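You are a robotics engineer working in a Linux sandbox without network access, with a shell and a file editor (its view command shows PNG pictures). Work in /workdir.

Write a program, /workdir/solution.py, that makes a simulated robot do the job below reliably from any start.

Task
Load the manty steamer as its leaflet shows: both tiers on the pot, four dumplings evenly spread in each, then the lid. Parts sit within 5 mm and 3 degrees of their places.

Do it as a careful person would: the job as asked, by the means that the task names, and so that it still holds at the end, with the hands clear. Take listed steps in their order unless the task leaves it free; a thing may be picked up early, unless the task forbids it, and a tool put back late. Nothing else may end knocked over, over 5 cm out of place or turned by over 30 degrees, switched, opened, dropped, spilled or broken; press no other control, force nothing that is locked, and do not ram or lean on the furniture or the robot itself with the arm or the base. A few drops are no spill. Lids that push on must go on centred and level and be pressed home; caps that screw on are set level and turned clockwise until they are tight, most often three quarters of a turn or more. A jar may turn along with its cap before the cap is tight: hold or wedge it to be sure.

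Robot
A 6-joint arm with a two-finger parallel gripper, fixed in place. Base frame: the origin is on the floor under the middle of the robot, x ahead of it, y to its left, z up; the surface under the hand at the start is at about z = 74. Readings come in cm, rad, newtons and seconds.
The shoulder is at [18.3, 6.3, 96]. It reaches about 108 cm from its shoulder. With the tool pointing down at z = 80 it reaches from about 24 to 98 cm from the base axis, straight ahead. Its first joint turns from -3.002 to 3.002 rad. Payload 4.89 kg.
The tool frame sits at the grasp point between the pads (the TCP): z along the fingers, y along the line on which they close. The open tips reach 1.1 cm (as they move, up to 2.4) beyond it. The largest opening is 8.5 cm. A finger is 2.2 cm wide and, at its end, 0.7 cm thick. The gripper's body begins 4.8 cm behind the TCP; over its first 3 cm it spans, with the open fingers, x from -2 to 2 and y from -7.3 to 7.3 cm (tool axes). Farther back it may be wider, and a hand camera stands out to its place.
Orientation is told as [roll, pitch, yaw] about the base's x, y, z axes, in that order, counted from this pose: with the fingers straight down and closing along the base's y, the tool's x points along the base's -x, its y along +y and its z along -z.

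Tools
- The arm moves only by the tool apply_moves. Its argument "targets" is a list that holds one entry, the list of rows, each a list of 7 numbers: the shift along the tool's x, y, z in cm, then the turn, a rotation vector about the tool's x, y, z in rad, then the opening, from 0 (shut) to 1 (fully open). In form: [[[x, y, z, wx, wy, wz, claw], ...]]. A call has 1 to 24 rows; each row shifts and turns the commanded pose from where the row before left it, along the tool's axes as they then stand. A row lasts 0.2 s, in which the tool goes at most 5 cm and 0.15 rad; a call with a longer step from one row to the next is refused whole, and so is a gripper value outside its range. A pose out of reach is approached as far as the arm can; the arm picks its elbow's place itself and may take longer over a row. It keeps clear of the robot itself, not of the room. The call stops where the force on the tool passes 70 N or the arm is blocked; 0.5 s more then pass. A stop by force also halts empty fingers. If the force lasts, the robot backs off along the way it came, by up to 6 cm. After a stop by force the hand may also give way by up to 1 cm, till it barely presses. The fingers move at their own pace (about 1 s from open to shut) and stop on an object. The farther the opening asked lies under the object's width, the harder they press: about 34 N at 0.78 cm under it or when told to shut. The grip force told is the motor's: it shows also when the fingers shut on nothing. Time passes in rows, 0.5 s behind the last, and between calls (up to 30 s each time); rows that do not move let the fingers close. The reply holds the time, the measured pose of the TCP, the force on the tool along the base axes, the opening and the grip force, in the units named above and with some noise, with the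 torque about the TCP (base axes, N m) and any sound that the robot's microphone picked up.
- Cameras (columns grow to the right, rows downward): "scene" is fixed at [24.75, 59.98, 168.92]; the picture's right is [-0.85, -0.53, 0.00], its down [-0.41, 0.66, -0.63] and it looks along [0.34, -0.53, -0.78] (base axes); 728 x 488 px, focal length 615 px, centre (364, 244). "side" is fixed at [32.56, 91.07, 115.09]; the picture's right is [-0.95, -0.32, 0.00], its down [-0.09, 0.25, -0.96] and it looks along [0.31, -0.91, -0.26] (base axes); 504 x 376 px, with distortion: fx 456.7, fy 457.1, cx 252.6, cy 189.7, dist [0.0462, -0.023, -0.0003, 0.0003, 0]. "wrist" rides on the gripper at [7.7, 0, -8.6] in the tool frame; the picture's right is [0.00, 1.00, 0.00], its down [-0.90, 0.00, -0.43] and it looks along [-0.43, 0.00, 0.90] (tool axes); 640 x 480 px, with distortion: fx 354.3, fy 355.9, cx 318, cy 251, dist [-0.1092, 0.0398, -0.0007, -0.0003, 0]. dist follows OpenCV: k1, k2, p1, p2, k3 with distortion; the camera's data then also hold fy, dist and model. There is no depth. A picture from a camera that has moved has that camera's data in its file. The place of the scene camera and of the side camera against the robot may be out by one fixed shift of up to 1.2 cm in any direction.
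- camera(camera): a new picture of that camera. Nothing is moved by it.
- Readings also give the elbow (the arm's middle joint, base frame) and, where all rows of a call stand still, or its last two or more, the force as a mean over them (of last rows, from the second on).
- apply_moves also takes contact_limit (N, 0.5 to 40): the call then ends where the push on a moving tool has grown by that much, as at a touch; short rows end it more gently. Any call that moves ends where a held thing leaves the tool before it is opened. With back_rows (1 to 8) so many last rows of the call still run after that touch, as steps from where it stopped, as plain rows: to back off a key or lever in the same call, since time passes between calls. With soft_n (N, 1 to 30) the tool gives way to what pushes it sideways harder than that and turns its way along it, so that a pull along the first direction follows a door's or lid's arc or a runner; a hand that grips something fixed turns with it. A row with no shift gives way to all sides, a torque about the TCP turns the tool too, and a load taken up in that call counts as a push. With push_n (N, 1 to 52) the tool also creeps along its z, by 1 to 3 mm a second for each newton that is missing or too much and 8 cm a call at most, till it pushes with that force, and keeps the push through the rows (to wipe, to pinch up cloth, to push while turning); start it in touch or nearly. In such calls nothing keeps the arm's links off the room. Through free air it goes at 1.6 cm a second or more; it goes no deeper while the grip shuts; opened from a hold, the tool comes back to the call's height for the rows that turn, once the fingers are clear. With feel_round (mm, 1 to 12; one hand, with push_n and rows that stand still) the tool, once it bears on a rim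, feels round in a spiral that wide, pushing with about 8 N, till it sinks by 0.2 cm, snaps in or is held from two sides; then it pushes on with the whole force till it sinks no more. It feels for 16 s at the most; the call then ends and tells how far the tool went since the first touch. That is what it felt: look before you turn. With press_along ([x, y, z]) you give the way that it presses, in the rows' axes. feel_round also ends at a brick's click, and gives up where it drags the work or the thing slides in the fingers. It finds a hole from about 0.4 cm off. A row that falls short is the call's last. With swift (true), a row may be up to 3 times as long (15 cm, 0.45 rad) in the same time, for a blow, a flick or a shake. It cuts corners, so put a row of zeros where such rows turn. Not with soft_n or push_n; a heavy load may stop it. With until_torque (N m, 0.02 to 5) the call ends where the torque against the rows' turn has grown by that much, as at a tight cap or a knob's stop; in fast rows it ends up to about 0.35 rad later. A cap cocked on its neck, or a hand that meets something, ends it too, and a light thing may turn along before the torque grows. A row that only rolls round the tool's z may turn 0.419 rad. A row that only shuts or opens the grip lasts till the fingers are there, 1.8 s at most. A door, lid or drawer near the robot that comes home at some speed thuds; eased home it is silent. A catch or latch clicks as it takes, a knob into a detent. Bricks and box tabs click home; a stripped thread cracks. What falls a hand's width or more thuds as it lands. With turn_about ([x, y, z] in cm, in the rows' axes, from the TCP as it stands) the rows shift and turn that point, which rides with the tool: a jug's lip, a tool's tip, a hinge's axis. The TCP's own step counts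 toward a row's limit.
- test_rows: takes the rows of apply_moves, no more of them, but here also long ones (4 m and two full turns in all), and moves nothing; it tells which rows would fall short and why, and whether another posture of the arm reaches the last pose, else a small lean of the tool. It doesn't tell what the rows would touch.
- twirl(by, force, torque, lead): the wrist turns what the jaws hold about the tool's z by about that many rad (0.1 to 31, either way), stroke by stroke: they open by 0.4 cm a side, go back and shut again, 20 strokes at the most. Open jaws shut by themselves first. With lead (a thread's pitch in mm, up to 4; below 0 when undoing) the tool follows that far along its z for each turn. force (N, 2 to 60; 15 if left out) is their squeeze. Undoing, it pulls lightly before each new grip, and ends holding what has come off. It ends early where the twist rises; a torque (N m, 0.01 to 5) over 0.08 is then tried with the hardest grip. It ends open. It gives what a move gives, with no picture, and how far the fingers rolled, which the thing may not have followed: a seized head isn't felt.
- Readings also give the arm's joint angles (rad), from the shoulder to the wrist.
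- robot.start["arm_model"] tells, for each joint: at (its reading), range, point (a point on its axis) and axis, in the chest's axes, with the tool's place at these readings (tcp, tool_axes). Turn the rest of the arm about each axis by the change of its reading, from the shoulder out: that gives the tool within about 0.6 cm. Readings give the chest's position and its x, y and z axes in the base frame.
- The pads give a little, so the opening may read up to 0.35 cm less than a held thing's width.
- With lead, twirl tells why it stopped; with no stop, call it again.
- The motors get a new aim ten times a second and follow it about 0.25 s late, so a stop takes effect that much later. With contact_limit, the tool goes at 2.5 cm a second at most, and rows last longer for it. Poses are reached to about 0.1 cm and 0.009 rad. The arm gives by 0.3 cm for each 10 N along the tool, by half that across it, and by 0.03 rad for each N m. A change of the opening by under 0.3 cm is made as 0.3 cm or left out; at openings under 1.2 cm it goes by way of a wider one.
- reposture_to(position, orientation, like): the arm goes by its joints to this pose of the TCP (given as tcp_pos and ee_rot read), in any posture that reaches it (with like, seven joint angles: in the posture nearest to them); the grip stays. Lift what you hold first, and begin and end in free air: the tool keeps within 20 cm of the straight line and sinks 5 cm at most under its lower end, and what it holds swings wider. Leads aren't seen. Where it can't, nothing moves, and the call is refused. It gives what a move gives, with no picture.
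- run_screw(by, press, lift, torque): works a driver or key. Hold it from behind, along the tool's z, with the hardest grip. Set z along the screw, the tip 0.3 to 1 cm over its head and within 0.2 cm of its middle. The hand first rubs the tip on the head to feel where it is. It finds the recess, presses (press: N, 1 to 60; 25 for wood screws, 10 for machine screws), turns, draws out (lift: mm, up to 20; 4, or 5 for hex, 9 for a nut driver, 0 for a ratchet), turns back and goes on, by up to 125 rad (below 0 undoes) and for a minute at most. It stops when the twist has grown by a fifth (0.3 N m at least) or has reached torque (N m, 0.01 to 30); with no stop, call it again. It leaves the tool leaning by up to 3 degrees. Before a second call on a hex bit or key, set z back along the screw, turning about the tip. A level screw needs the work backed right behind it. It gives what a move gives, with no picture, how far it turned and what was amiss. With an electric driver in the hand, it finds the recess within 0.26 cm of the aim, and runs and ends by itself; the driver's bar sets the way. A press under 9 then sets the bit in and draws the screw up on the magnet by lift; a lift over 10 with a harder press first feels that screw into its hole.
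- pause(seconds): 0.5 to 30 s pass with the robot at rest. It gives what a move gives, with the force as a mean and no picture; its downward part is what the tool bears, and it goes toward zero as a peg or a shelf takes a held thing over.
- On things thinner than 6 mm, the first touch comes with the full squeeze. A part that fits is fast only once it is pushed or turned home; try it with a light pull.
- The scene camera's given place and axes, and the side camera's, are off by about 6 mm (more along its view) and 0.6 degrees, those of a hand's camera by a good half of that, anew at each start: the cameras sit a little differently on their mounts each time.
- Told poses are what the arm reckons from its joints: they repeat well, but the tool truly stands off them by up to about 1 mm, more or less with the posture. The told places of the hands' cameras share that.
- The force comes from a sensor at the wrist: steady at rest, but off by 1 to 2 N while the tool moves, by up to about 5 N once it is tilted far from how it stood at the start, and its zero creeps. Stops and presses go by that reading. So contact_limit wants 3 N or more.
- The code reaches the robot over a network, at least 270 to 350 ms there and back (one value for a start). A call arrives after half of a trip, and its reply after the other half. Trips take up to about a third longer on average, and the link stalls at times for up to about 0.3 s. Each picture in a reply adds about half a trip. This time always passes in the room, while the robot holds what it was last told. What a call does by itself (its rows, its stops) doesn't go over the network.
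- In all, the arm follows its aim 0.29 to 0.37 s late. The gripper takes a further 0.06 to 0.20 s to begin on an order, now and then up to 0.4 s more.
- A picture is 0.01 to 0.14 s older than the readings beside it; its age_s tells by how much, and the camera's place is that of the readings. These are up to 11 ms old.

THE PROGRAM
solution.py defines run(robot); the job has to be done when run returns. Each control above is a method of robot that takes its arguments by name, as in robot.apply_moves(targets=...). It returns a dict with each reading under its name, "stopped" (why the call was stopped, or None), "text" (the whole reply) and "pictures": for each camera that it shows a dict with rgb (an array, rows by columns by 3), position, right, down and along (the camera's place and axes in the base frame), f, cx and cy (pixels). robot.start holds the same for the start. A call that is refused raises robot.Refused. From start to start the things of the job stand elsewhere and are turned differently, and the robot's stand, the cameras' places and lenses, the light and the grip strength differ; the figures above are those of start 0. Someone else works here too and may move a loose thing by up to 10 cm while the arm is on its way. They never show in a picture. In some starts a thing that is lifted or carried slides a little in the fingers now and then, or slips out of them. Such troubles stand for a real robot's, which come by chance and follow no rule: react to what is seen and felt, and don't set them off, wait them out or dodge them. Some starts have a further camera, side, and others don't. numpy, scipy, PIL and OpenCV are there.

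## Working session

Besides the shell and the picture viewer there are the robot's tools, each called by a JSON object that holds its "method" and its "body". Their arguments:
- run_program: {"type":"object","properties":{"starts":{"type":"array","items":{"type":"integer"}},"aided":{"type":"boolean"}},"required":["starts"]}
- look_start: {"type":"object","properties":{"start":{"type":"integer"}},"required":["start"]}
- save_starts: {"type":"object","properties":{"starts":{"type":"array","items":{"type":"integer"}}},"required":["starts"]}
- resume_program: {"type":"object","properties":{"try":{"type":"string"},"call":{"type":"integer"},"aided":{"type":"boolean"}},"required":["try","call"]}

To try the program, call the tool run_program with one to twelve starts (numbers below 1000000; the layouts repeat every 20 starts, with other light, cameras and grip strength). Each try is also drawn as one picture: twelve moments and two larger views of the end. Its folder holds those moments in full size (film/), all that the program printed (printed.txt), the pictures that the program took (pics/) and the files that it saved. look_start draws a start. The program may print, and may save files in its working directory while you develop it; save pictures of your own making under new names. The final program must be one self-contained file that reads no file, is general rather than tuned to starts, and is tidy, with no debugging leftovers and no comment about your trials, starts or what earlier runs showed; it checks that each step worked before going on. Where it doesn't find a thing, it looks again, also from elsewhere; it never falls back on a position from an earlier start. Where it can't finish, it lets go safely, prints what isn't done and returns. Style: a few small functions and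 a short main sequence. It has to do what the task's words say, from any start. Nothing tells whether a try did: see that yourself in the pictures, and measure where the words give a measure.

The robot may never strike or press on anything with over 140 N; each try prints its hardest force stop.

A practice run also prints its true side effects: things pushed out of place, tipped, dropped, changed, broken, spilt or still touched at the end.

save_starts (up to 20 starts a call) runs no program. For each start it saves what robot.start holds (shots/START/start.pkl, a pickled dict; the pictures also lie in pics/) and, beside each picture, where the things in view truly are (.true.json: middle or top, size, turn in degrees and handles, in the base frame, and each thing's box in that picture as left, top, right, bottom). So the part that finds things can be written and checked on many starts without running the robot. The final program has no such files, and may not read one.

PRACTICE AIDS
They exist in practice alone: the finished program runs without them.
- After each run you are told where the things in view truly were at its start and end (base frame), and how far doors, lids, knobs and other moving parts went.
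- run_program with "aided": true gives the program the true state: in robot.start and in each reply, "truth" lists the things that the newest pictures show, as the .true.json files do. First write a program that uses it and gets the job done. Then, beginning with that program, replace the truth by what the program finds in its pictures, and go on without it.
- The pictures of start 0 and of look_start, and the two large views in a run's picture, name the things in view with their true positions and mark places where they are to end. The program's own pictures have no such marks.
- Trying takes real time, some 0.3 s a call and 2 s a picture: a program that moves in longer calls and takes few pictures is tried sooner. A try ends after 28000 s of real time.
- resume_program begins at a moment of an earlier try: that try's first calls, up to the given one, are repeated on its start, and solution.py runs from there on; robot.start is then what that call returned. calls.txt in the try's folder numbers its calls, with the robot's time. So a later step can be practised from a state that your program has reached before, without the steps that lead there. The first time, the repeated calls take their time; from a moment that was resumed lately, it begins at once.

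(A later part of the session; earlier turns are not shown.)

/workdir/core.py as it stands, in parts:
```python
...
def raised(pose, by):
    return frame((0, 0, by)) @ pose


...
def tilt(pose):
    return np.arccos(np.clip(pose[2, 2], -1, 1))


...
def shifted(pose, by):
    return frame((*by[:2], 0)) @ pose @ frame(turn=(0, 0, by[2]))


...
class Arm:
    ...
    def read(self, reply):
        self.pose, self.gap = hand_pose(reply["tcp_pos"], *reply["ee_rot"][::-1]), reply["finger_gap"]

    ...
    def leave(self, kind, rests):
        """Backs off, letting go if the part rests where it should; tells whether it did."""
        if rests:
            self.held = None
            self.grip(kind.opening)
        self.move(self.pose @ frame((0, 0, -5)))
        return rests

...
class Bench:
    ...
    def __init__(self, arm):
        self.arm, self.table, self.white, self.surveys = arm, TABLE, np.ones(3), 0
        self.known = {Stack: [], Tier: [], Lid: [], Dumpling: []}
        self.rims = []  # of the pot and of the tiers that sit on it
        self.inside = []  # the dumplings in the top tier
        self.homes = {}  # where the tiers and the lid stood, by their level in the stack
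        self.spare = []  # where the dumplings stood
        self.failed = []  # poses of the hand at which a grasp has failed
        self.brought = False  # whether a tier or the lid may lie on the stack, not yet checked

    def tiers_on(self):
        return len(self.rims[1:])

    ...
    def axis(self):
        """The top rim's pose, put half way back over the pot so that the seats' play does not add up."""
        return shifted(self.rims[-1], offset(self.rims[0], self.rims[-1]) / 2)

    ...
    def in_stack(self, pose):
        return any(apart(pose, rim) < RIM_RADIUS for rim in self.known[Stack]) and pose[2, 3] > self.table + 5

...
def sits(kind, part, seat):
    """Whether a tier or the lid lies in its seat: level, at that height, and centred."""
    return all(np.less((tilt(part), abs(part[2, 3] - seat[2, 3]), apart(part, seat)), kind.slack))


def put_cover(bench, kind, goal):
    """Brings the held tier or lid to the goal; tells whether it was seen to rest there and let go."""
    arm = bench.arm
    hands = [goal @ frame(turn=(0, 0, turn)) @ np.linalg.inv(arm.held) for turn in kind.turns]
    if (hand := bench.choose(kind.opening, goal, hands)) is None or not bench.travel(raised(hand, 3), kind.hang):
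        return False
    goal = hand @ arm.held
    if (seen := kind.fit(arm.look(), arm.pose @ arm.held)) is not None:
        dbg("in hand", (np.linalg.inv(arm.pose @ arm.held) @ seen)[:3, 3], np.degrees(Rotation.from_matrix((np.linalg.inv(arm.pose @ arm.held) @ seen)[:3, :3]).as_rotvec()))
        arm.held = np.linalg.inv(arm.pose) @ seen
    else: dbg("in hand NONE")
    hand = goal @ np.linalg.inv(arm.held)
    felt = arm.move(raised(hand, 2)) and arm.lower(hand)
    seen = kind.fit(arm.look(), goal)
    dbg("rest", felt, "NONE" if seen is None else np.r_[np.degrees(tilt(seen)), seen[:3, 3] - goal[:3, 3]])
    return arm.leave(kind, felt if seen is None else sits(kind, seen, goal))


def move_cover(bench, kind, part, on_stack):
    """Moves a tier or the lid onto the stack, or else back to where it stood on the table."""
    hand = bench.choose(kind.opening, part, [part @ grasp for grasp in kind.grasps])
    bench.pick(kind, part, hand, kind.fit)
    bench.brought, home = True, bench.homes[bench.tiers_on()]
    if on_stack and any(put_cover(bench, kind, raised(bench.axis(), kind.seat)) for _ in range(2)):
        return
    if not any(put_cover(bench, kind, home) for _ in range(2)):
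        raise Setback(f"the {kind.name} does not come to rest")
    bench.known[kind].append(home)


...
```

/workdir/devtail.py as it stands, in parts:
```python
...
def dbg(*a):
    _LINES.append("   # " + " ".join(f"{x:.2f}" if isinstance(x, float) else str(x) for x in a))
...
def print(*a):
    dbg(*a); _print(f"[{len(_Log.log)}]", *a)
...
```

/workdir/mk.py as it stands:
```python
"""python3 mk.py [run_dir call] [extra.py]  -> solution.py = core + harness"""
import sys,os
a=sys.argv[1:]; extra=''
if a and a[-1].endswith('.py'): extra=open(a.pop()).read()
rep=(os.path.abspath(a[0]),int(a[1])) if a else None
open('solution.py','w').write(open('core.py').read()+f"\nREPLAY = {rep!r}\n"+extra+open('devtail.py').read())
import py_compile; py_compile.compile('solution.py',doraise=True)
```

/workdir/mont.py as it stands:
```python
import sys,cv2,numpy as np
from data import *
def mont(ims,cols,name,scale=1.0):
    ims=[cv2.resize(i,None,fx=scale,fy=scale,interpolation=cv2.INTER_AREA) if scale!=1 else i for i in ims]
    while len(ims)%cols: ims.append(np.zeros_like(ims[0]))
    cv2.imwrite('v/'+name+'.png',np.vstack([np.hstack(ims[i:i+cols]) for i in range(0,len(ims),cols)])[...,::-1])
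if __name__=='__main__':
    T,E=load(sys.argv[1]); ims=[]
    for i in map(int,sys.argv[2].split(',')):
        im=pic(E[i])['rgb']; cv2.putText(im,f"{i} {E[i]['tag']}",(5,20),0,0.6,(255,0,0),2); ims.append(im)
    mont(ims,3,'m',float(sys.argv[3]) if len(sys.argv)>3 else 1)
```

```bash
cd /workdir && ls runs | tail -30 && grep -n "" runs/019_start44/log.txt | tail -32 | cut -c1-260; cat t6.py
```

```text
012_start28
013_start23
013_start25
013_start27
013_start28
014_start23
015_start25
015_start27
015_start28
015_start29
015_start30
015_start31
015_start32
015_start33
015_start34
015_start35
016_start36
016_start37
016_start38
016_start39
017_start40
017_start41
017_start42
017_start43
018_start44
018_start45
018_start46
018_start47
019_start44
020_start44
361:328 fill>put_dumpling>leave>grip n=1 t=673.8 p=[52.61, -32.22, 88.81] r=[-0.1  0.1 -0.1] gap=6.05 F=[-0.6, 0.7, -0.2] M=[-0.14, -0.09, 0.02]
362:329 fill>put_dumpling>leave n=3 t=675.4 p=[52.6, -32.2, 93.8] r=[-0.1  0.1 -0.1] gap=6.05 F=[-0.6, 1.7, -0.5] M=[-0.27, -0.07, 0.01]
363:330 locate>look_at n=7 t=677.9 p=[58.53, -32.92, 109.85] r=[ -0.1  -0.3 -29.3] gap=6.05 F=[-0.4, 0.4, -0.6] M=[-0.07, -0.06, 0.02]
364:331 locate>look_at>look
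365:   # fill 0.06/1 0.11/2 0.13/1 0.09/2
366:332 fetch_cover>locate>look_at>drawn_in>reaches
367:333 fetch_cover>locate>look_at>drawn_in>reaches
368:334 fetch_cover>locate>look_at n=10 t=682.8 p=[66.38, -57.18, 95.81] r=[ -0.1   0.3 -40.6] gap=6.05 F=[-0.6, 0.4, -0.9] M=[-0.07, -0.07, 0.02]
369:335 fetch_cover>locate>look_at>look
370:336 fetch_cover>move_cover>choose>reaches
371:337 fetch_cover>move_cover>pick>drawn_in>reaches
372:338 fetch_cover>move_cover>pick>drawn_in>reaches
373:339 fetch_cover>move_cover>pick n=8 t=687.4 p=[65.49, -56.57, 86.62] r=[ -0.1   0.2 -60.3] gap=6.05 F=[-0.2, 0.6, 0.2] M=[-0.12, -0.02, 0.02]
374:340 fetch_cover>move_cover>pick>look
375:341 fetch_cover>move_cover>pick>take n=4 t=691.6 p=[65.43, -56.47, 80.25] r=[ -0.2  -0.3 -59.9] gap=6.05 F=[-0.1, 1.1, -0.2] M=[-0.17, 0.0, 0.02]
376:342 fetch_cover>move_cover>pick>take>grip n=1 t=693.4 p=[65.42, -56.47, 80.23] r=[ -0.2  -0.3 -59.9] gap=3.18 F=[-0.4, 0.9, -0.4] M=[-0.18, 0.05, 0.0]
377:343 fetch_cover>move_cover>put_cover>choose>reaches
378:344 fetch_cover>move_cover>put_cover>drawn_in>reaches
379:345 fetch_cover>move_cover>put_cover n=16 t=698.5 p=[57.2, -32.1, 99.83] r=[  0.   -0.2 -43.7] gap=3.15 F=[0.4, 0.1, -1.5] M=[-0.04, 0.05, 0.02]
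380:346 fetch_cover>move_cover>put_cover>look
381:   # in hand [ 0.07 -0.03  0.02] [-0.02 -0.08 -0.  ]
382:347 fetch_cover>move_cover>put_cover n=2 t=700.5 p=[57.1, -32.15, 98.9] r=[  0.   -0.2 -43.7] gap=3.15 F=[-0.3, 0.6, -2.0] M=[-0.11, -0.03, 0.02]
383:348 fetch_cover>move_cover>put_cover>lower n=1 t=702.1 p=[56.96, -32.18, 97.55] r=[ -0.1   0.3 -43.2] gap=3.15 F=[-0.5, 0.5, -1.3] M=[-0.09, -0.08, 0.02]
384:349 fetch_cover>move_cover>put_cover>lower n=8 t=704.4 p=[57.02, -32.01, 96.98] r=[ -0.5  -0.4 -43.2] gap=3.15 F=[1.1, 2.4, 3.1] M=[-0.45, 0.41, -0.03] STOP: row 7: the force on the tool changed by
385:350 fetch_cover>move_cover>put_cover>look
386:   # rest True [ 0.87 -0.03  0.09  0.17]
387:351 fetch_cover>move_cover>put_cover>leave>grip n=1 t=706.8 p=[56.99, -32.09, 96.82] r=[  0.   -0.2 -43.2] gap=6.05 F=[0.5, 0.5, 0.4] M=[-0.09, 0.1, 0.02]
388:352 fetch_cover>move_cover>put_cover>leave n=3 t=708.5 p=[56.99, -32.08, 101.87] r=[  0.   -0.2 -43.2] gap=6.05 F=[-0.1, 0.6, -1.5] M=[-0.11, 0.0, 0.0]
389:353 check_cover>look_at n=6 t=710.7 p=[57.82, -32.57, 114.23] r=[ -0.2  -0.1 -29.5] gap=6.05 F=[0.5, 0.0, -0.2] M=[-0.02, 0.07, 0.02]
390:354 check_cover>look_at>look
391:   # cover [ 0.38 -0.02  0.04  0.1  43.61] [-0.07 -0.07 43.51]
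392:355 withdraw n=2 t=713.0 p=[57.82, -32.58, 114.22] r=[ -0.2  -0.1 -29.5] gap=6.05 F=[0.7, 0.0, -0.4] M=[-0.01, 0.09, 0.02]
import re,glob,numpy as np,sys
np.set_printoptions(precision=2,suppress=True,linewidth=200)
def get(l,k): return np.array(eval(re.search(k+r'=(\[[^\]]*\])',l).group(1)))
rows=[]
for f in sorted(glob.glob('runs/0[12][0-9]_*/log.txt')):
    if int(f[5:8])<int(sys.argv[1]): continue
    L=open(f).read().split('\n')
    for i,l in enumerate(L):
        if 'put_cover>leave>grip' in l:
            prev=[k for k in range(i) if ' n=' in L[k]][-2:]
            a,b=L[prev[0]],L[prev[1]]
            dF=get(b,'F')-get(a,'F'); dM=get(b,'M')-get(a,'M')
            lid='gap=3' in b
            rows.append((f[5:16],l.split()[0],'lid ' if lid else 'tier',dF,np.linalg.norm(dM[:2]),get(l,'p')-get(b,'p'),L[i-1][10:] if '#' in L[i-1] else ''))
print(len(rows))
for r in rows:
    if np.linalg.norm(r[3])>3.2 or abs(r[5][2])>0.1: print(r[0],r[1],r[2],r[3],'%.2f'%r[4],r[5],r[6])
```

```bash
cd /workdir && ls -la runs/020_start44 runs/019_start44 && cat runs/020_start44/printed.txt | tail; cat solution.py; python3 t6.py 11 | head -70
```

```text
runs/019_start44:
total 42684
drwxr-xr-x  4 agent agent     4096 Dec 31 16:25 .
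drwxr-xr-x 70 agent agent     4096 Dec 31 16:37 ..
-rw-r--r--  1 agent agent     7921 Jan  1  1970 calls.txt
drwxr-xr-x  2 agent agent     4096 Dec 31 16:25 film
-rw-r--r--  1 agent agent  1449573 Jan  1  1970 film.png
-rw-r--r--  1 agent agent 42135779 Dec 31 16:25 log.pkl
-rw-r--r--  1 agent agent    36882 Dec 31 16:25 log.txt
drwxr-xr-x  2 agent agent     4096 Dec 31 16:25 pics
-rw-r--r--  1 agent agent      253 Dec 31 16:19 printed.txt
-rw-r--r--  1 agent agent    48844 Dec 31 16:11 solution.py

runs/020_start44:
total 1384
drwxr-xr-x  4 agent agent    4096 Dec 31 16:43 .
drwxr-xr-x 70 agent agent    4096 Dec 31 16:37 ..
-rw-r--r--  1 agent agent    7782 Jan  1  1970 calls.txt
drwxr-xr-x  2 agent agent    4096 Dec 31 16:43 film
-rw-r--r--  1 agent agent 1386511 Jan  1  1970 film.png
drwxr-xr-x  2 agent agent    4096 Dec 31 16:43 pics
-rw-r--r--  1 agent agent       0 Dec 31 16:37 printed.txt
-rw-r--r--  1 agent agent      49 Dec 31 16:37 solution.py
def run(robot):
    robot.camera(camera="scene")
67
015_start29 131 tier [-0.2  0.2  1.2] 0.20 [-0.1  -0.03 -0.11] 
015_start35 39 tier [-1.   0.3  3.3] 0.18 [0.   0.01 0.  ] 
016_start36 176 tier [-1.1  0.   5.9] 0.15 [0. 0. 0.] True [ 0.19  0.12 -0.02 -0.02]
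016_start38 40 tier [-3.5 -0.2  6.4] 0.38 [0.01 0.01 0.01] True [ 0.16 -0.   -0.03 -0.01]
017_start41 64 tier [ 0.2 -0.1 -5. ] 0.34 [0.03 0.02 0.  ] True NONE
018_start47 456 tier [-0.1  1.4  3.9] 0.14 [ 0.   -0.02  0.01] True [ 0.18 -0.    0.04 -0.  ]
019_start44 351 lid  [1.6 1.9 4.4] 0.61 [-0.03 -0.08 -0.16] True [ 0.87 -0.03  0.09  0.17]
```

```bash
cd /workdir && for f in runs/01[5-9]_*/log.txt; do echo $f $(grep -E "# (rest|cover|in hand)" $f | tail -3 | cut -c5-70); done; tail -5 runs/019_start44/calls.txt
```

```text
runs/015_start25/log.txt cover [0.2 0.01 0.03 0.02 0.22] [0. 0. 0.] in hand [ 0.15 -0.21 0.12] [-0.06 0.41 0.35] cover [0.16 0.13 0.08 0.04 0.14] [0.01 0.03 0. ]
runs/015_start27/log.txt cover [ 0.46 -0.04 -0.02 -0.02 0.38] [ 0.17 0.08 -0. ] in hand [ 0.05 0.02 -0.01] [ 0.19 -0.14 -0. ] cover [ 0.13 -0.04 -0.01 0.09 17.34] [0.14 0.05 0. ]
runs/015_start28/log.txt cover [ 0.18 -0.1 0.07 0.01 -0.09] [ 0. -0.02 -0. ] in hand [ 0.16 0.15 -0.02] [ 0.14 -0.21 0. ] cover [ 0.65 -0.03 -0.11 0.18 -7.2 ] [-0.1 0.05 -0. ]
runs/015_start29/log.txt cover [ 0.32 0.11 0.15 -0.02 -0.12] [ 0.05 -0.06 0. ] in hand [ 0.1 0.03 -0.03] [ 0.17 -0.58 0. ] cover [ 2.15 0. -0.05 0.23 -87.07] [0.16 0.08 0. ]
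runs/015_start30/log.txt cover [ 0.19 0. 0.05 -0.02 -0.07] [ 0.01 0.07 -0.01] in hand [ 0.04 0. -0.01] [-0.08 -0.06 -0. ] cover [ 0.26 0.03 -0. 0.07 2.9 ] [ 0.01 0.11 -0.01]
runs/015_start31/log.txt cover [ 0.47 0.19 0.01 0. -0.22] [ 0.07 -0.08 0. ] in hand [-0.1 -0.11 -0.03] [ 0.22 -0.3 0. ] cover [ 2.11 0.04 0.05 0.21 -88.41] [ 0.26 -0.08 -0. ]
runs/015_start32/log.txt cover [ 0.28 0.15 -0.02 -0.03 0.1 ] [-0.02 0.05 0. ] in hand [ 0.04 -0.03 -0.04] [-0.02 0.09 0. ] cover [ 1.4 -0.06 -0.04 0.13 -87.7 ] [0.13 0.04 0. ]
runs/015_start33/log.txt cover [ 0.37 -0.01 -0.21 -0.01 0.39] [ 0.05 0.12 -0. ] in hand [ 0.09 0.05 -0.04] [ 0.34 -0.3 -0. ] cover [ 0.55 -0.09 -0.01 0.13 -3.21] [ 0.05 -0.09 0. ]
runs/015_start34/log.txt cover [ 0.18 0.05 -0.02 -0.02 -0.06] [-0.07 -0.08 0.01] in hand [-0.09 0.04 -0.05] [0.14 0.05 0. ] cover [ 0.91 0.12 -0.02 0.14 -89.33] [-0.03 -0.1 0.01]
runs/015_start35/log.txt cover [ 0.25 -0.01 0.13 -0.03 -0.21] [ 0.04 -0.07 0. ] in hand [ 0.07 -0.05 -0.04] [ 0.49 -0.12 -0. ] cover [ 1.68 0.04 -0. 0.17 -88.51] [ 0.03 0.06 -0. ]
runs/016_start36/log.txt in hand [-0.1 0.02 -0.02] [-0.26 -0.25 0. ] rest True [0.19 0.03 0.04 0.01] cover [ 1.7 -0.01 0.06 0.18 89.29] [ 0.14 -0.09 0. ]
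runs/016_start37/log.txt in hand [-0.03 -0.06 -0.11] [ 0.17 -0.16 -0. ] rest True [0.36 0.05 0.03 0. ] cover [ 1.24 -0.03 0.13 0.11 -89.1 ] [ 0.05 -0.17 -0.01]
runs/016_start38/log.txt in hand [ 0.01 -0.01 -0.06] [ 0.2 -0.42 0. ] rest True [ 0.24 0.04 -0.01 0.01] cover [ 1.69 0.09 0.04 0.21 -85.71] [-0.12 -0.2 -0. ]
runs/016_start39/log.txt in hand [0.17 0.15 0. ] [ 0.08 -0.38 -0. ] rest True [ 0.57 -0.01 -0.01 -0.01] cover [ 2.29 0.03 0.06 0.25 80.06] [ 0.06 -0.29 -0. ]
runs/017_start40/log.txt in hand [ 0.07 -0.02 0. ] [ 0.39 0.1 -0. ] rest True [ 0.25 -0.01 0.02 -0.02] cover [ 1.31 -0.09 0.1 0.1 86.74] [ 0.02 0.13 88.01]
runs/017_start41/log.txt in hand [ 0.11 -0. 0. ] [-0.09 0.25 0. ] rest True [ 0.04 -0.09 0.04 0.06] cover [ 0.96 -0.09 0.13 0.19 88.26] [ 0.1 -0.02 88.5 ]
runs/017_start42/log.txt in hand [-0.15 -0.12 -0.02] [ 0.35 -0.34 -0. ] rest True [0.32 0.01 0.01 0.02] cover [ 0.55 -0.03 0.1 0.13 -6.63] [ 0.09 -0.02 -7.5 ]
runs/017_start43/log.txt in hand [-0.04 0.07 -0.04] [ 0.1 -0.11 0. ] rest True [0.11 0.06 0.02 0.02] cover [ 1.75 0.03 0.06 0.18 88.31] [ 0.22 -0.01 88.5 ]
runs/018_start44/log.txt in hand [0.04 0.08 0.04] [-0.09 0.21 0.3 ] rest True [ 0.1 -0.01 0.04 0.05] cover [ 0.28 0.02 -0.14 0.01 -0.04] [ 0.02 -0.14 -0.04]
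runs/018_start45/log.txt in hand [ 0.02 -0.15 0.01] [-0.47 -0.36 0.91] rest True [ 0.23 0.08 -0.04 0.05] cover [ 0.08 0.04 -0.04 -0.01 -0.12] [ 0.04 -0.04 -0.12]
runs/018_start46/log.txt in hand [-0.01 -0.15 0.01] [-0.41 -0.17 1.08] rest True [ 0.25 -0.01 -0.03 0.08] cover [ 0.03 0.01 -0.04 0.02 0.02] [ 0.01 -0.04 0.02]
runs/018_start47/log.txt in hand [ 0.02 -0.04 0.02] [-0.39 0.36 -0.03] rest True [ 0.18 -0. 0.04 -0. ] cover [ 0.16 -0.03 0. -0.02 0.23] [-0.03 0. 0.23]
runs/019_start44/log.txt in hand [ 0.07 -0.03 0.02] [-0.02 -0.08 -0. ] rest True [ 0.87 -0.03 0.09 0.17] cover [ 0.38 -0.02 0.04 0.1 43.61] [-0.07 -0.07 43.51]
355 706.8 s apply_moves
356 708.5 s apply_moves
357 710.7 s apply_moves
358 711.2 s camera
359 713.0 s apply_moves
```

```bash
cd /workdir && grep -nE "# (rest|cover|in hand|fill|Setback|straighten|size_up)" runs/019_start44/log.txt | cut -c1-160; cat rp.py; cat lm.py
```

```text
35:   # Setback: it has slipped out of the fingers.
51:   # in hand [0.04 0.08 0.04] [-0.09  0.21  0.3 ]
56:   # rest True [ 0.1  -0.01  0.04  0.05]
61:   # cover [ 0.28  0.02 -0.14  0.01 -0.04] [ 0.02 -0.14 -0.04]
132:   # fill 0.11/1 0.04/2 0.12/1 0.08/1
155:   # Setback: it has slipped out of the fingers.
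163:   # fill 4.02/1 1.97/2 6.63/1 3.13/2
170:   # Setback: the dumpling was hemmed in.
174:   # fill 2.67/1 4.16/2 3.05/2
190:   # fill 0.15/2 2.66/1 3.11/0
196:   # Setback: the fingers were stopped on the way to the dumpling.
200:   # fill 0.16/2 4.02/1 1.90/2 3.12/1
215:   # fill 0.00/1 0.16/2 1.94/0 3.12/1
222:   # Setback: the dumpling was hemmed in.
226:   # fill 0.02/0 0.14/2 1.91/1 0.77/2
241:   # fill 0.01/1 0.16/2 0.12/1 0.78/1
256:   # fill 0.00/1 0.15/2 0.14/1 0.11/1
273:   # in hand [ 0.1   0.22 -0.02] [-0.13  0.13  1.72]
278:   # rest True [ 0.35  0.03 -0.02  0.04]
283:   # cover [ 0.29 -0.03  0.02  0.01 -0.05] [-0.03 -0.12 -0.11]
365:   # fill 0.06/1 0.11/2 0.13/1 0.09/2
381:   # in hand [ 0.07 -0.03  0.02] [-0.02 -0.08 -0.  ]
386:   # rest True [ 0.87 -0.03  0.09  0.17]
391:   # cover [ 0.38 -0.02  0.04  0.1  43.61] [-0.07 -0.07 43.51]
"""offline replay of a logged run through the current core; stops at the first mismatch"""
import pickle,cv2,numpy as np,sys,importlib
import core
from core import *
np.set_printoptions(precision=2,suppress=True,linewidth=200)
core.dbg=lambda *a:None
class End(BaseException): pass
class Fake:
    class Refused(Exception): pass
    def __init__(s,d,upto=10**9):
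        s.start,s.log=pickle.load(open(d+'/log.pkl','rb')); s.n=0; s.upto=min(upto,len(s.log))
    def __getattr__(s,name):
        def call(**kw):
            if s.n>=s.upto or s.log[s.n][0]!=name: raise End
            s.n+=1; return reply(s.log[s.n-1])
        return call
def reply(e):
    r=dict(e[2]); r['pictures']={k:dict(p,rgb=cv2.imdecode(p['png'],1)) for k,p in r['pictures'].items()}; return r
def calibrated(d):
    """bench after the calibration of that run, from its logged pictures"""
    f=Fake(d); b=Bench(Arm(f))
    try: calibrate(b)
    except End: pass
    return b,f
def view(f,b,n): return View(reply(f.log[n-1])['pictures']['wrist'],b.arm.mount)
"""python3 lm.py run calls [scale] [cols]: montage of the logged pictures at these call numbers"""
import sys,pickle,cv2
from mont import mont
st,log=pickle.load(open(sys.argv[1]+'/log.pkl','rb')); ims=[]
for i in map(int,sys.argv[2].split(',')):
    im=cv2.imdecode(list(log[i-1][2]['pictures'].values())[0]['png'],1); cv2.putText(im,str(i),(5,20),0,0.7,(255,0,0),2); ims.append(im)
mont(ims,int(sys.argv[4]) if len(sys.argv)>4 else min(3,len(ims)),'m',float(sys.argv[3]) if len(sys.argv)>3 else 1)
```

```bash
cd /workdir && tail -4 runs/020_start44/calls.txt; echo; tail -14 runs/019_start44/calls.txt
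```

```text
350 694.8 s camera
351 696.5 s apply_moves
352 698.0 s apply_moves
353 698.4 s camera

346 693.4 s apply_moves
347 693.9 s test_rows
348 694.2 s test_rows
349 698.5 s apply_moves
350 698.9 s camera
351 700.5 s apply_moves
352 702.1 s apply_moves
353 704.4 s apply_moves
354 704.8 s camera
355 706.8 s apply_moves
356 708.5 s apply_moves
357 710.7 s apply_moves
358 711.2 s camera
359 713.0 s apply_moves
```

{"method": "resume_program", "body": {"try": "019_start44", "call": 354}}

```text
start 44: the program ran to its end; ended at 702 s after 1 calls; force stops 0; side effects: none; picture: runs/021_start44/film.png
truly, at the start (base frame, cm): steamer pot middle [53.6, -29.0, 78.2], turned -84.0 degrees; steamer tier middle [42.0, -2.5, 76.8], turned -90.0 degrees; frozen dumpling middle [44.6, -47.4, 76.9], turned 90.0 degrees; frozen dumpling middle [44.6, -54.8, 76.9], turned 137.0 degrees; frozen dumpling middle [45.0, -64.0, 76.9], turned -75.0 degrees; frozen dumpling middle [47.7, -72.6, 76.9], turned 50.0 degrees; steamer tier middle [65.8, -1.7, 76.8], turned -8.0 degrees; frozen dumpling middle [32.0, -42.5, 76.2], turned 1.0 degrees; frozen dumpling middle [33.0, -52.3, 76.9], turned 90.0 degrees; frozen dumpling middle [36.8, -62.2, 76.9], turned 12.0 degrees; frozen dumpling middle [35.6, -71.7, 76.9], turned -132.0 degrees; steamer lid middle [65.4, -56.5, 76.9], turned -23.0 degrees; dumpling board middle [40.7, -58.5, 74.6], turned -90.0 degrees
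truly, at the end (base frame, cm): steamer pot middle [57.0, -32.0, 78.2], turned -83.0 degrees; steamer tier middle [56.9, -32.3, 88.9], turned -43.0 degrees; frozen dumpling middle [61.8, -32.0, 88.2], turned -15.0 degrees; frozen dumpling middle [57.0, -27.4, 88.2], turned 30.0 degrees; steamer tier middle [57.0, -32.2, 84.3], turned -46.0 degrees; frozen dumpling middle [57.1, -36.8, 88.2], turned 2.0 degrees; frozen dumpling middle [41.6, -57.8, 76.9], turned -92.0 degrees; steamer lid middle [65.4, -56.5, 76.9], turned -23.0 degrees; dumpling board middle [40.7, -58.5, 74.6], turned -90.0 degrees; kefir jar lid middle [52.0, -88.2, 74.7], turned 90.0 degrees; kefir jar lid middle [60.2, -88.2, 74.7], turned 90.0 degrees; kefir jar lid middle [52.0, -96.0, 74.7], turned 90.0 degrees; bun box leaflet middle [91.4, -46.0, 88.3], turned -90.0 degrees
```

```bash
cd /workdir && python3 - <<'E'
import glob,re,numpy as np
np.set_printoptions(precision=2,suppress=True,linewidth=200)
T,Ld=[],[]
for f in sorted(glob.glob('runs/01[6-9]_*/log.txt')):
    L=open(f).read().split('\n')
    for i,l in enumerate(L):
        if '# rest' in l:
            lid='gap=3' in L[i-2]
            z=float(re.search(r'p=\[[^,]*,[^,]*, ([^\]]*)\]',L[i-2]).group(1))
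            (Ld if lid else T).append((f[5:16],l[9:],z))
for r in T: print('T',*r)
for r in Ld: print('L',*r)
E
```

```text
T 016_start36  True [ 0.13  0.11 -0.11  0.02] 86.42
T 016_start36  True [ 0.19  0.12 -0.02 -0.02] 90.92
T 016_start37  True [ 0.39  0.02 -0.12  0.04] 86.42
T 016_start37  True [ 0.17  0.01 -0.1   0.03] 90.97
T 016_start38  True [ 0.16 -0.   -0.03 -0.01] 86.45
T 016_start38  True [ 0.1   0.   -0.06 -0.  ] 91.01
T 016_start39  True [ 0.43  0.02 -0.08  0.03] 86.38
T 016_start39  True [ 0.41 -0.08 -0.1  -0.01] 90.92
T 017_start40  True [ 0.26 -0.02  0.01 -0.03] 78.98
T 017_start40  True [ 0.1  -0.01  0.02 -0.  ] 86.76
T 017_start40  True [ 0.18 -0.01 -0.01  0.  ] 91.02
T 017_start40  True NONE 91.46
T 017_start41  True NONE 78.97
T 017_start41  True [ 0.23 -0.03 -0.05  0.08] 86.35
T 017_start41  True [0.38 0.09 0.08 0.11] 91.0
T 017_start41  True NONE 91.06
T 017_start42  True [0.09 0.07 0.05 0.01] 86.46
T 017_start42  True [0.28 0.1  0.07 0.  ] 90.99
T 017_start42  True NONE 91.06
T 017_start43  True [0.34 0.   0.03 0.03] 86.44
T 017_start43  True [ 0.32  0.13 -0.1   0.04] 91.28
T 018_start44  True [ 0.1  -0.01  0.04  0.05] 86.41
T 018_start45  False NONE 87.99
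T 018_start45  False NONE 86.68
T 018_start45  False NONE 80.23
T 018_start45  False NONE 80.15
T 018_start45  True [ 0.18 -0.02  0.04  0.03] 86.44
T 018_start45  True [ 0.23  0.08 -0.04  0.05] 86.48
T 018_start46  True [ 0.25 -0.01 -0.03  0.08] 86.52
T 018_start47  True [ 0.06 -0.02 -0.06  0.02] 86.45
T 018_start47  True [ 0.18 -0.    0.04 -0.  ] 86.31
T 019_start44  True [ 0.1  -0.01  0.04  0.05] 86.41
T 019_start44  True [ 0.35  0.03 -0.02  0.04] 91.04
L 016_start36  True [0.19 0.03 0.04 0.01] 96.87
L 016_start37  True [0.36 0.05 0.03 0.  ] 97.09
L 016_start38  True [ 0.24  0.04 -0.01  0.01] 97.04
L 016_start39  True [ 0.57 -0.01 -0.01 -0.01] 96.93
L 017_start40  True [ 0.25 -0.01  0.02 -0.02] 96.89
L 017_start41  True [ 0.04 -0.09  0.04  0.06] 96.92
L 017_start42  True [0.32 0.01 0.01 0.02] 97.11
L 017_start43  True [0.11 0.06 0.02 0.02] 96.99
L 019_start44  True [ 0.87 -0.03  0.09  0.17] 96.98
```

```bash
cd /workdir && cp core.py core_v3.py && python3 - <<'E'
s=open('core.py').read()
s=s.replace('''    dbg("rest", felt, "NONE" if seen is None else np.r_[np.degrees(tilt(seen)), seen[:3, 3] - goal[:3, 3]])
    return arm.leave(kind, felt if seen is None else sits(kind, seen, goal))
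''','''    dbg("rest", felt, "NONE" if seen is None else np.r_[np.degrees(tilt(seen)), seen[:3, 3] - goal[:3, 3]])
    if seen is None:
        return arm.leave(kind, felt)
    jammed = bench.in_stack(goal) and seen[2, 3] > goal[2, 3] + 0.13 + 0.05 * bench.jams
    bench.jams += jammed
    return arm.leave(kind, sits(kind, seen, goal) and not jammed)
''')
s=s.replace('''    if on_stack and any(put_cover(bench, kind, raised(bench.axis(), kind.seat)) for _ in range(2)):
''','''    if on_stack and put_cover(bench, kind, raised(bench.axis(), kind.seat)):
''')
s=s.replace('''        self.brought = False  # whether a tier or the lid may lie on the stack, not yet checked
''','''        self.brought = False  # whether a tier or the lid may lie on the stack, not yet checked
        self.jams = 0  # how often a tier or the lid has stuck above its seat
''')
open('core.py','w').write(s)
E
cat inj_c.py; cat > inj_p.py <<'E'

_move_cover, _done = move_cover, set()
_rng = np.random.default_rng()
def move_cover(bench, kind, part, on_stack):
    level = bench.tiers_on()
    if on_stack and level not in _done:
        _done.add(level)
        a, r = _rng.uniform(0, 6.28), _rng.choice([0.8, 1.5, 3, 5, 7, 9.5])
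        by = np.array([r * np.cos(a), r * np.sin(a), 0])
        _pick = bench.pick
        def pick(*args):
            _pick(*args)
            bench.rims = [shifted(rim, by) for rim in bench.rims]; bench.known[Stack] = bench.rims[-1:]
            print("INJECT stack believed off by", by.round(1), "level", level)
        bench.pick = pick
        try: return _move_cover(bench, kind, part, on_stack)
        finally: del bench.pick
    return _move_cover(bench, kind, part, on_stack)
E
python3 mk.py inj_p.py
```

```text
_rng = None
P_DUMPLING, P_COVER, MOST = 0.0, 0.6, 2
_count = 0
def inject(robot, where, kw):
    """drops what is carried at a random row"""
    global _rng, _count
    if _rng is None: _rng = np.random.default_rng(int(abs(sum(robot.start["tcp_pos"])) * 100 + np.asarray(robot.start["pictures"]["wrist"]["rgb"]).sum()) + SEED)
    rows = kw["targets"][0]
    p = P_DUMPLING if where.endswith("bring") else P_COVER if where.endswith("put_cover") and len(rows) > 6 else 0
    if rows[0][6] == 0 and _count < MOST and _rng.random() < p:
        _count += 1
        k = int(_rng.integers(2, len(rows) + 1))
        new = rows[:k] + [r[:6] + [0.7] for r in (rows[k:k + 3] + [[0.] * 7] * 3)[:3]]
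        reply = robot.apply_moves(targets=[new[:24]])
        _print("   dropped in", where, "row", k, "of", len(rows), "near", reply["tcp_pos"])
        robot.apply_moves(targets=[[[0, 0, -2.5, 0, 0, 0, 0.7]] * 2])
        return robot.apply_moves(targets=[[[0.] * 7]])
    return robot.apply_moves(**kw)
SEED = 0
_in_line, _forced = Bench.in_line, []
def _line(self):
    if len(self.inside) == 3 and self.tiers_on() == 2 and not _forced:
        _forced.append(1); return False
    return _in_line(self)
Bench.in_line = _line
```

{"method": "run_program", "body": {"starts": [48,49,50,51,52,53]}}

```text
start 48: the program ran to its end; ended at 551 s after 332 calls; force stops 0; side effects: none; picture: runs/022_start48/film.png
truly, at the start (base frame, cm): steamer pot middle [62.1, -15.0, 78.2], turned -173.0 degrees; steamer tier middle [51.6, 10.2, 76.8], turned -87.0 degrees; frozen dumpling middle [55.0, -30.8, 76.9], turned -107.0 degrees; frozen dumpling middle [57.7, -39.5, 76.9], turned 23.0 degrees; frozen dumpling middle [53.6, -46.8, 76.9], turned 179.0 degrees; frozen dumpling middle [57.0, -54.0, 76.9], turned -164.0 degrees; steamer tier middle [75.7, 6.8, 76.8], turned -179.0 degrees; frozen dumpling middle [41.4, -28.3, 76.3], turned 43.0 degrees; frozen dumpling middle [46.4, -38.8, 76.9], turned -40.0 degrees; frozen dumpling middle [45.8, -46.1, 76.9], turned 7.0 degrees; frozen dumpling middle [45.4, -56.2, 76.9], turned -160.0 degrees; steamer lid middle [75.1, -38.9, 76.9], turned -70.0 degrees
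truly, at the end (base frame, cm): steamer pot middle [62.1, -15.0, 78.2], turned -173.0 degrees; steamer tier middle [62.1, -15.1, 88.9], turned -173.0 degrees; frozen dumpling middle [65.1, -11.3, 83.6], turned -18.0 degrees; frozen dumpling middle [66.0, -17.9, 83.6], turned 54.0 degrees; frozen dumpling middle [65.0, -11.3, 88.2], turned -80.0 degrees; frozen dumpling middle [58.5, -12.1, 88.2], turned -144.0 degrees; steamer tier middle [62.3, -15.1, 84.3], turned -173.0 degrees; frozen dumpling middle [58.6, -12.2, 83.6], turned 8.0 degrees; frozen dumpling middle [59.3, -18.6, 83.6], turned 70.0 degrees; frozen dumpling middle [65.9, -17.8, 88.2], turned 28.0 degrees; frozen dumpling middle [59.3, -18.6, 88.2], turned -40.0 degrees; steamer lid middle [62.2, -15.1, 93.6], turned -93.0 degrees
truly, parts that move: pink bun box right front ear turns from 90 (shut) to 0 (open) degrees: -0 at the start, -0 to -0 on the way, -0 at the end
[47] INJECT stack believed off by [ 2.5 -1.7  0. ] level 0
[161] INJECT stack believed off by [-1.5 -4.8  0. ] level 1
[283] INJECT stack believed off by [7.7 5.6 0. ] level 2

start 49: the program ran to its end; ended at 621 s after 330 calls; force stops 0; side effects: none; picture: runs/022_start49/film.png
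truly, at the start (base frame, cm): steamer pot middle [50.4, -14.2, 78.2], turned -93.0 degrees; steamer tier middle [41.1, 12.6, 76.8], turned -87.0 degrees; frozen dumpling middle [42.8, -32.5, 76.9], turned 95.0 degrees; frozen dumpling middle [43.5, -39.9, 76.9], turned 142.0 degrees; frozen dumpling middle [44.2, -47.2, 76.9], turned -171.0 degrees; frozen dumpling middle [47.1, -59.6, 76.4], turned 114.0 degrees; steamer tier middle [63.7, 16.0, 76.8], turned -90.0 degrees; frozen dumpling middle [35.1, -33.2, 76.9], turned -77.0 degrees; frozen dumpling middle [35.7, -40.6, 76.9], turned -30.0 degrees; frozen dumpling middle [36.4, -48.0, 76.9], turned 17.0 degrees; frozen dumpling middle [33.6, -58.9, 76.9], turned 173.0 degrees; steamer lid middle [63.8, -41.5, 76.9], turned -104.0 degrees; dumpling board middle [40.0, -43.9, 74.6], turned -85.0 degrees; kefir jar lid middle [52.0, -73.2, 74.7], turned 90.0 degrees; kefir jar lid middle [60.2, -73.2, 74.7], turned 90.0 degrees
truly, at the end (base frame, cm): steamer pot middle [50.4, -14.2, 78.2], turned -93.0 degrees; steamer tier middle [50.4, -14.1, 84.3], turned -93.0 degrees; frozen dumpling middle [47.3, -10.7, 83.6], turned 85.0 degrees; frozen dumpling middle [46.9, -17.3, 83.6], turned 42.0 degrees; frozen dumpling middle [47.3, -10.8, 88.2], turned 179.0 degrees; frozen dumpling middle [53.4, -17.7, 88.2], turned 146.0 degrees; steamer tier middle [50.4, -14.2, 88.9], turned -93.0 degrees; frozen dumpling middle [53.9, -11.1, 83.6], turned 25.0 degrees; frozen dumpling middle [53.4, -17.6, 83.6], turned -9.0 degrees; frozen dumpling middle [53.9, -11.2, 88.2], turned 127.0 degrees; frozen dumpling middle [46.8, -17.4, 88.2], turned 113.0 degrees; steamer lid middle [50.3, -14.3, 93.6], turned -77.0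 degrees
truly, parts that move: pink bun box right front ear turns from 90 (shut) to 0 (open) degrees: -0 at the start, -0 to -0 on the way, -0 at the end; pink bun box left inner wall turns from 90 (shut) to 0 (open) degrees: 0 at the start, 0 to 0 on the way, 0 at the end; pink bun box left wall top turns from 90 (shut) to 0 (open) degrees: 0 at the start, 0 to 0 on the way, 0 at the end
[32] INJECT stack believed off by [-2.1 -9.3  0. ] level 0
[141] INJECT stack believed off by [ 0.5 -0.7  0. ] level 1
[284] INJECT stack believed off by [0.5 0.6 0. ] level 2

start 50: the program ran to its end; ended at 674 s after 401 calls; force stops 0; side effects: none; picture: runs/022_start50/film.png
truly, at the start (base frame, cm): steamer pot middle [70.9, -7.2, 78.2], turned 178.0 degrees; steamer tier middle [56.4, 18.6, 76.8], turned -94.0 degrees; frozen dumpling middle [57.5, -26.9, 76.9], turned 92.0 degrees; frozen dumpling middle [57.7, -34.3, 76.9], turned 139.0 degrees; frozen dumpling middle [57.9, -41.7, 76.9], turned -174.0 degrees; frozen dumpling middle [63.8, -54.2, 75.7], turned 143.0 degrees; steamer tier middle [81.2, 16.1, 76.8], turned -171.0 degrees; frozen dumpling middle [49.4, -21.8, 76.3], turned 116.0 degrees; frozen dumpling middle [49.9, -34.5, 76.9], turned -33.0 degrees; frozen dumpling middle [50.1, -41.9, 76.9], turned 14.0 degrees; frozen dumpling middle [56.2, -48.6, 76.9], turned -70.0 degrees; steamer lid middle [81.1, -32.5, 76.9], turned -116.0 degrees; dumpling board middle [53.9, -38.1, 74.6], turned -88.0 degrees
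truly, at the end (base frame, cm): steamer pot middle [70.9, -7.1, 78.2], turned 178.0 degrees; steamer tier middle [71.0, -7.1, 88.9], turned 179.0 degrees; frozen dumpling middle [74.3, -3.9, 83.6], turned 177.0 degrees; frozen dumpling middle [74.2, -10.5, 83.6], turned 139.0 degrees; frozen dumpling middle [67.6, -3.7, 83.6], turned 133.0 degrees; frozen dumpling middle [67.8, -3.8, 88.2], turned 146.0 degrees; steamer tier middle [70.9, -7.1, 84.3], turned 178.0 degrees; frozen dumpling middle [67.7, -10.3, 88.2], turned 178.0 degrees; frozen dumpling middle [67.6, -10.4, 83.6], turned 56.0 degrees; frozen dumpling middle [74.4, -4.0, 88.2], turned 114.0 degrees; frozen dumpling middle [74.2, -10.5, 88.2], turned -61.0 degrees; steamer lid middle [71.0, -7.0, 93.6], turned -114.0 degrees
truly, parts that move: light switch rocker turns from -7 (shut) to 7 (open) degrees: 7 at the start, 7 to 7 on the way, 7 at the end; pink bun box left outer wall turns from 90 (shut) to 0 (open) degrees: 0 at the start, 0 to 0 on the way, 0 at the end; pink bun box front wall turns from 90 (shut) to 0 (open) degrees: 0 at the start, 0 to 0 on the way, 0 at the end; pink bun box left front ear turns from 90 (shut) to 0 (open) degrees: -0 at the start, -0 to -0 on the way, -0 at the end
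[55] INJECT stack believed off by [0.8 0.1 0. ] level 0
[142] Setback: the dumpling is no longer where it was.
[189] INJECT stack believed off by [ 0.1 -1.5  0. ] level 1
[308] Setback: it has slipped out of the fingers.
[323] Setback: the fingers were stopped on the way to the dumpling.
[353] INJECT stack believed off by [-0.2 -1.5  0. ] level 2

start 51: the program ran to its end; ended at 605 s after 328 calls; force stops 0; side effects: none; picture: runs/022_start51/film.png
truly, at the start (base frame, cm): steamer pot middle [64.2, -8.2, 78.2], turned -92.0 degrees; steamer tier middle [51.1, 18.1, 76.8], turned -93.0 degrees; frozen dumpling middle [54.9, -27.2, 76.9], turned 22.0 degrees; frozen dumpling middle [52.9, -35.4, 76.9], turned 136.0 degrees; frozen dumpling middle [52.8, -42.8, 76.9], turned -177.0 degrees; frozen dumpling middle [51.8, -55.5, 76.3], turned 8.0 degrees; steamer tier middle [74.2, 19.7, 76.8], turned -90.0 degrees; frozen dumpling middle [48.0, -28.0, 76.9], turned 174.0 degrees; frozen dumpling middle [42.6, -35.8, 76.9], turned 74.0 degrees; frozen dumpling middle [45.0, -42.6, 76.9], turned 11.0 degrees; frozen dumpling middle [43.1, -55.1, 76.4], turned 26.0 degrees; steamer lid middle [74.2, -37.0, 76.9], turned 45.0 degrees
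truly, at the end (base frame, cm): steamer pot middle [64.2, -8.2, 78.2], turned -92.0 degrees; steamer tier middle [64.2, -8.2, 84.3], turned -92.0 degrees; frozen dumpling middle [67.5, -11.6, 83.6], turned 22.0 degrees; frozen dumpling middle [60.9, -11.4, 83.6], turned -134.0 degrees; frozen dumpling middle [67.7, -5.0, 83.6], turned -77.0 degrees; frozen dumpling middle [61.1, -4.9, 83.6], turned 49.0 degrees; steamer tier middle [64.3, -8.3, 88.9], turned 88.0 degrees; frozen dumpling middle [67.5, -11.6, 88.2], turned 175.0 degrees; frozen dumpling middle [60.9, -11.5, 88.2], turned 174.0 degrees; frozen dumpling middle [67.6, -5.1, 88.2], turned -68.0 degrees; frozen dumpling middle [61.1, -5.0, 88.2], turned 73.0 degrees; steamer lid middle [64.3, -8.4, 93.6], turned 44.0 degrees
truly, parts that move: pink bun box right front ear turns from 90 (shut) to 0 (open) degrees: -0 at the start, -0 to -0 on the way, -0 at the end; pink bun box left inner wall turns from 90 (shut) to 0 (open) degrees: 0 at the start, 0 to 0 on the way, 0 at the end; pink bun box left outer wall turns from 90 (shut) to 0 (open) degrees: 0 at the start, 0 to 0 on the way, 0 at the end
[32] INJECT stack believed off by [-1.3  0.8  0. ] level 0
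[147] INJECT stack believed off by [6.8 1.6 0. ] level 1
[281] INJECT stack believed off by [-1.2 -0.9  0. ] level 2

start 52: the program ran to its end; ended at 576 s after 326 calls; force stops 0; side effects: none; picture: runs/022_start52/film.png
truly, at the start (base frame, cm): steamer pot middle [53.0, -23.7, 78.2], turned -93.0 degrees; steamer tier middle [42.6, 3.8, 76.8], turned -92.0 degrees; frozen dumpling middle [44.6, -42.4, 76.9], turned 90.0 degrees; frozen dumpling middle [46.6, -48.5, 76.9], turned -173.0 degrees; frozen dumpling middle [44.6, -57.2, 76.9], turned -176.0 degrees; frozen dumpling middle [50.3, -64.4, 76.3], turned 138.0 degrees; steamer tier middle [65.8, 3.7, 76.8], turned -81.0 degrees; frozen dumpling middle [34.7, -37.1, 76.3], turned -162.0 degrees; frozen dumpling middle [34.5, -46.1, 76.9], turned 147.0 degrees; frozen dumpling middle [36.8, -57.2, 76.9], turned 12.0 degrees; frozen dumpling middle [36.8, -64.6, 76.9], turned 59.0 degrees; steamer lid middle [61.8, -48.5, 76.9], turned 100.0 degrees
truly, at the end (base frame, cm): steamer pot middle [53.0, -23.7, 78.2], turned -93.0 degrees; steamer tier middle [53.0, -23.8, 84.3], turned -93.0 degrees; frozen dumpling middle [49.8, -20.4, 83.6], turned 100.0 degrees; frozen dumpling middle [56.4, -20.5, 83.6], turned -72.0 degrees; frozen dumpling middle [56.1, -27.3, 83.6], turned 174.0 degrees; frozen dumpling middle [49.4, -27.1, 88.2], turned -1.0 degrees; steamer tier middle [53.0, -23.9, 88.9], turned -93.0 degrees; frozen dumpling middle [56.1, -27.5, 88.2], turned -136.0 degrees; frozen dumpling middle [49.5, -27.0, 83.6], turned 77.0 degrees; frozen dumpling middle [49.8, -20.4, 88.2], turned 32.0 degrees; frozen dumpling middle [56.4, -20.6, 88.2], turned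 179.0 degrees; steamer lid middle [53.0, -23.9, 93.6], turned 128.0 degrees
truly, parts that move: light switch rocker turns from -7 (shut) to 7 (open) degrees: 7 at the start, 7 to 7 on the way, 7 at the end; pink bun box left inner wall turns from 90 (shut) to 0 (open) degrees: 0 at the start, 0 to 0 on the way, 0 at the end; pink bun box left wall top turns from 90 (shut) to 0 (open) degrees: 0 at the start, 0 to 0 on the way, 0 at the end; pink bun box front wall turns from 90 (shut) to 0 (open) degrees: 0 at the start, 0 to 0 on the way, 0 at the end
[32] INJECT stack believed off by [ 1.6 -4.7  0. ] level 0
[145] INJECT stack believed off by [-9.5  0.9  0. ] level 1
[279] INJECT stack believed off by [-2.8 -1.1  0. ] level 2

start 53: the program ran to its end; ended at 687 s after 397 calls; force stops 0; side effects: none; picture: runs/022_start53/film.png
truly, at the start (base frame, cm): steamer pot middle [64.7, -13.3, 78.2], turned 2.0 degrees; steamer tier middle [46.4, 13.7, 76.8], turned -93.0 degrees; frozen dumpling middle [49.6, -32.4, 76.9], turned 90.0 degrees; frozen dumpling middle [49.6, -39.8, 76.9], turned 137.0 degrees; frozen dumpling middle [49.6, -47.2, 76.9], turned -176.0 degrees; frozen dumpling middle [50.5, -58.0, 76.9], turned 34.0 degrees; steamer tier middle [67.9, 12.7, 76.8], turned -88.0 degrees; frozen dumpling middle [36.4, -32.2, 76.3], turned 129.0 degrees; frozen dumpling middle [41.8, -39.8, 76.9], turned -35.0 degrees; frozen dumpling middle [39.6, -47.9, 76.9], turned 160.0 degrees; frozen dumpling middle [39.6, -56.9, 76.9], turned -155.0 degrees; steamer lid middle [66.5, -39.0, 76.9], turned -178.0 degrees; dumpling board middle [45.7, -43.5, 74.6], turned -90.0 degrees
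truly, at the end (base frame, cm): steamer pot middle [64.7, -13.3, 78.2], turned 2.0 degrees; steamer tier middle [64.6, -13.4, 88.9], turned -178.0 degrees; frozen dumpling middle [67.6, -10.0, 83.6], turned -172.0 degrees; frozen dumpling middle [68.0, -16.6, 83.6], turned 148.0 degrees; frozen dumpling middle [67.7, -10.0, 88.2], turned -55.0 degrees; frozen dumpling middle [61.4, -17.0, 83.6], turned 155.0 degrees; steamer tier middle [64.6, -13.4, 84.3], turned 2.0 degrees; frozen dumpling middle [61.5, -16.9, 88.2], turned -40.0 degrees; frozen dumpling middle [61.1, -10.3, 83.6], turned -15.0 degrees; frozen dumpling middle [68.0, -16.7, 88.2], turned -171.0 degrees; frozen dumpling middle [61.1, -10.3, 88.2], turned -125.0 degrees; steamer lid middle [64.6, -13.4, 93.6], turned -144.0 degrees
truly, parts that move: pink bun box right front ear turns from 90 (shut) to 0 (open) degrees: -0 at the start, -0 to -0 on the way, -0 at the end
[41] INJECT stack believed off by [-1.4 -0.4  0. ] level 0
[140] Setback: it has slipped out of the fingers.
[170] INJECT stack believed off by [-0.2  0.8  0. ] level 1
[282] Setback: it has slipped out of the fingers.
[317] INJECT stack believed off by [-1.3 -0.8  0. ] level 2
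[354] Setback: it has slipped out of the fingers.
```

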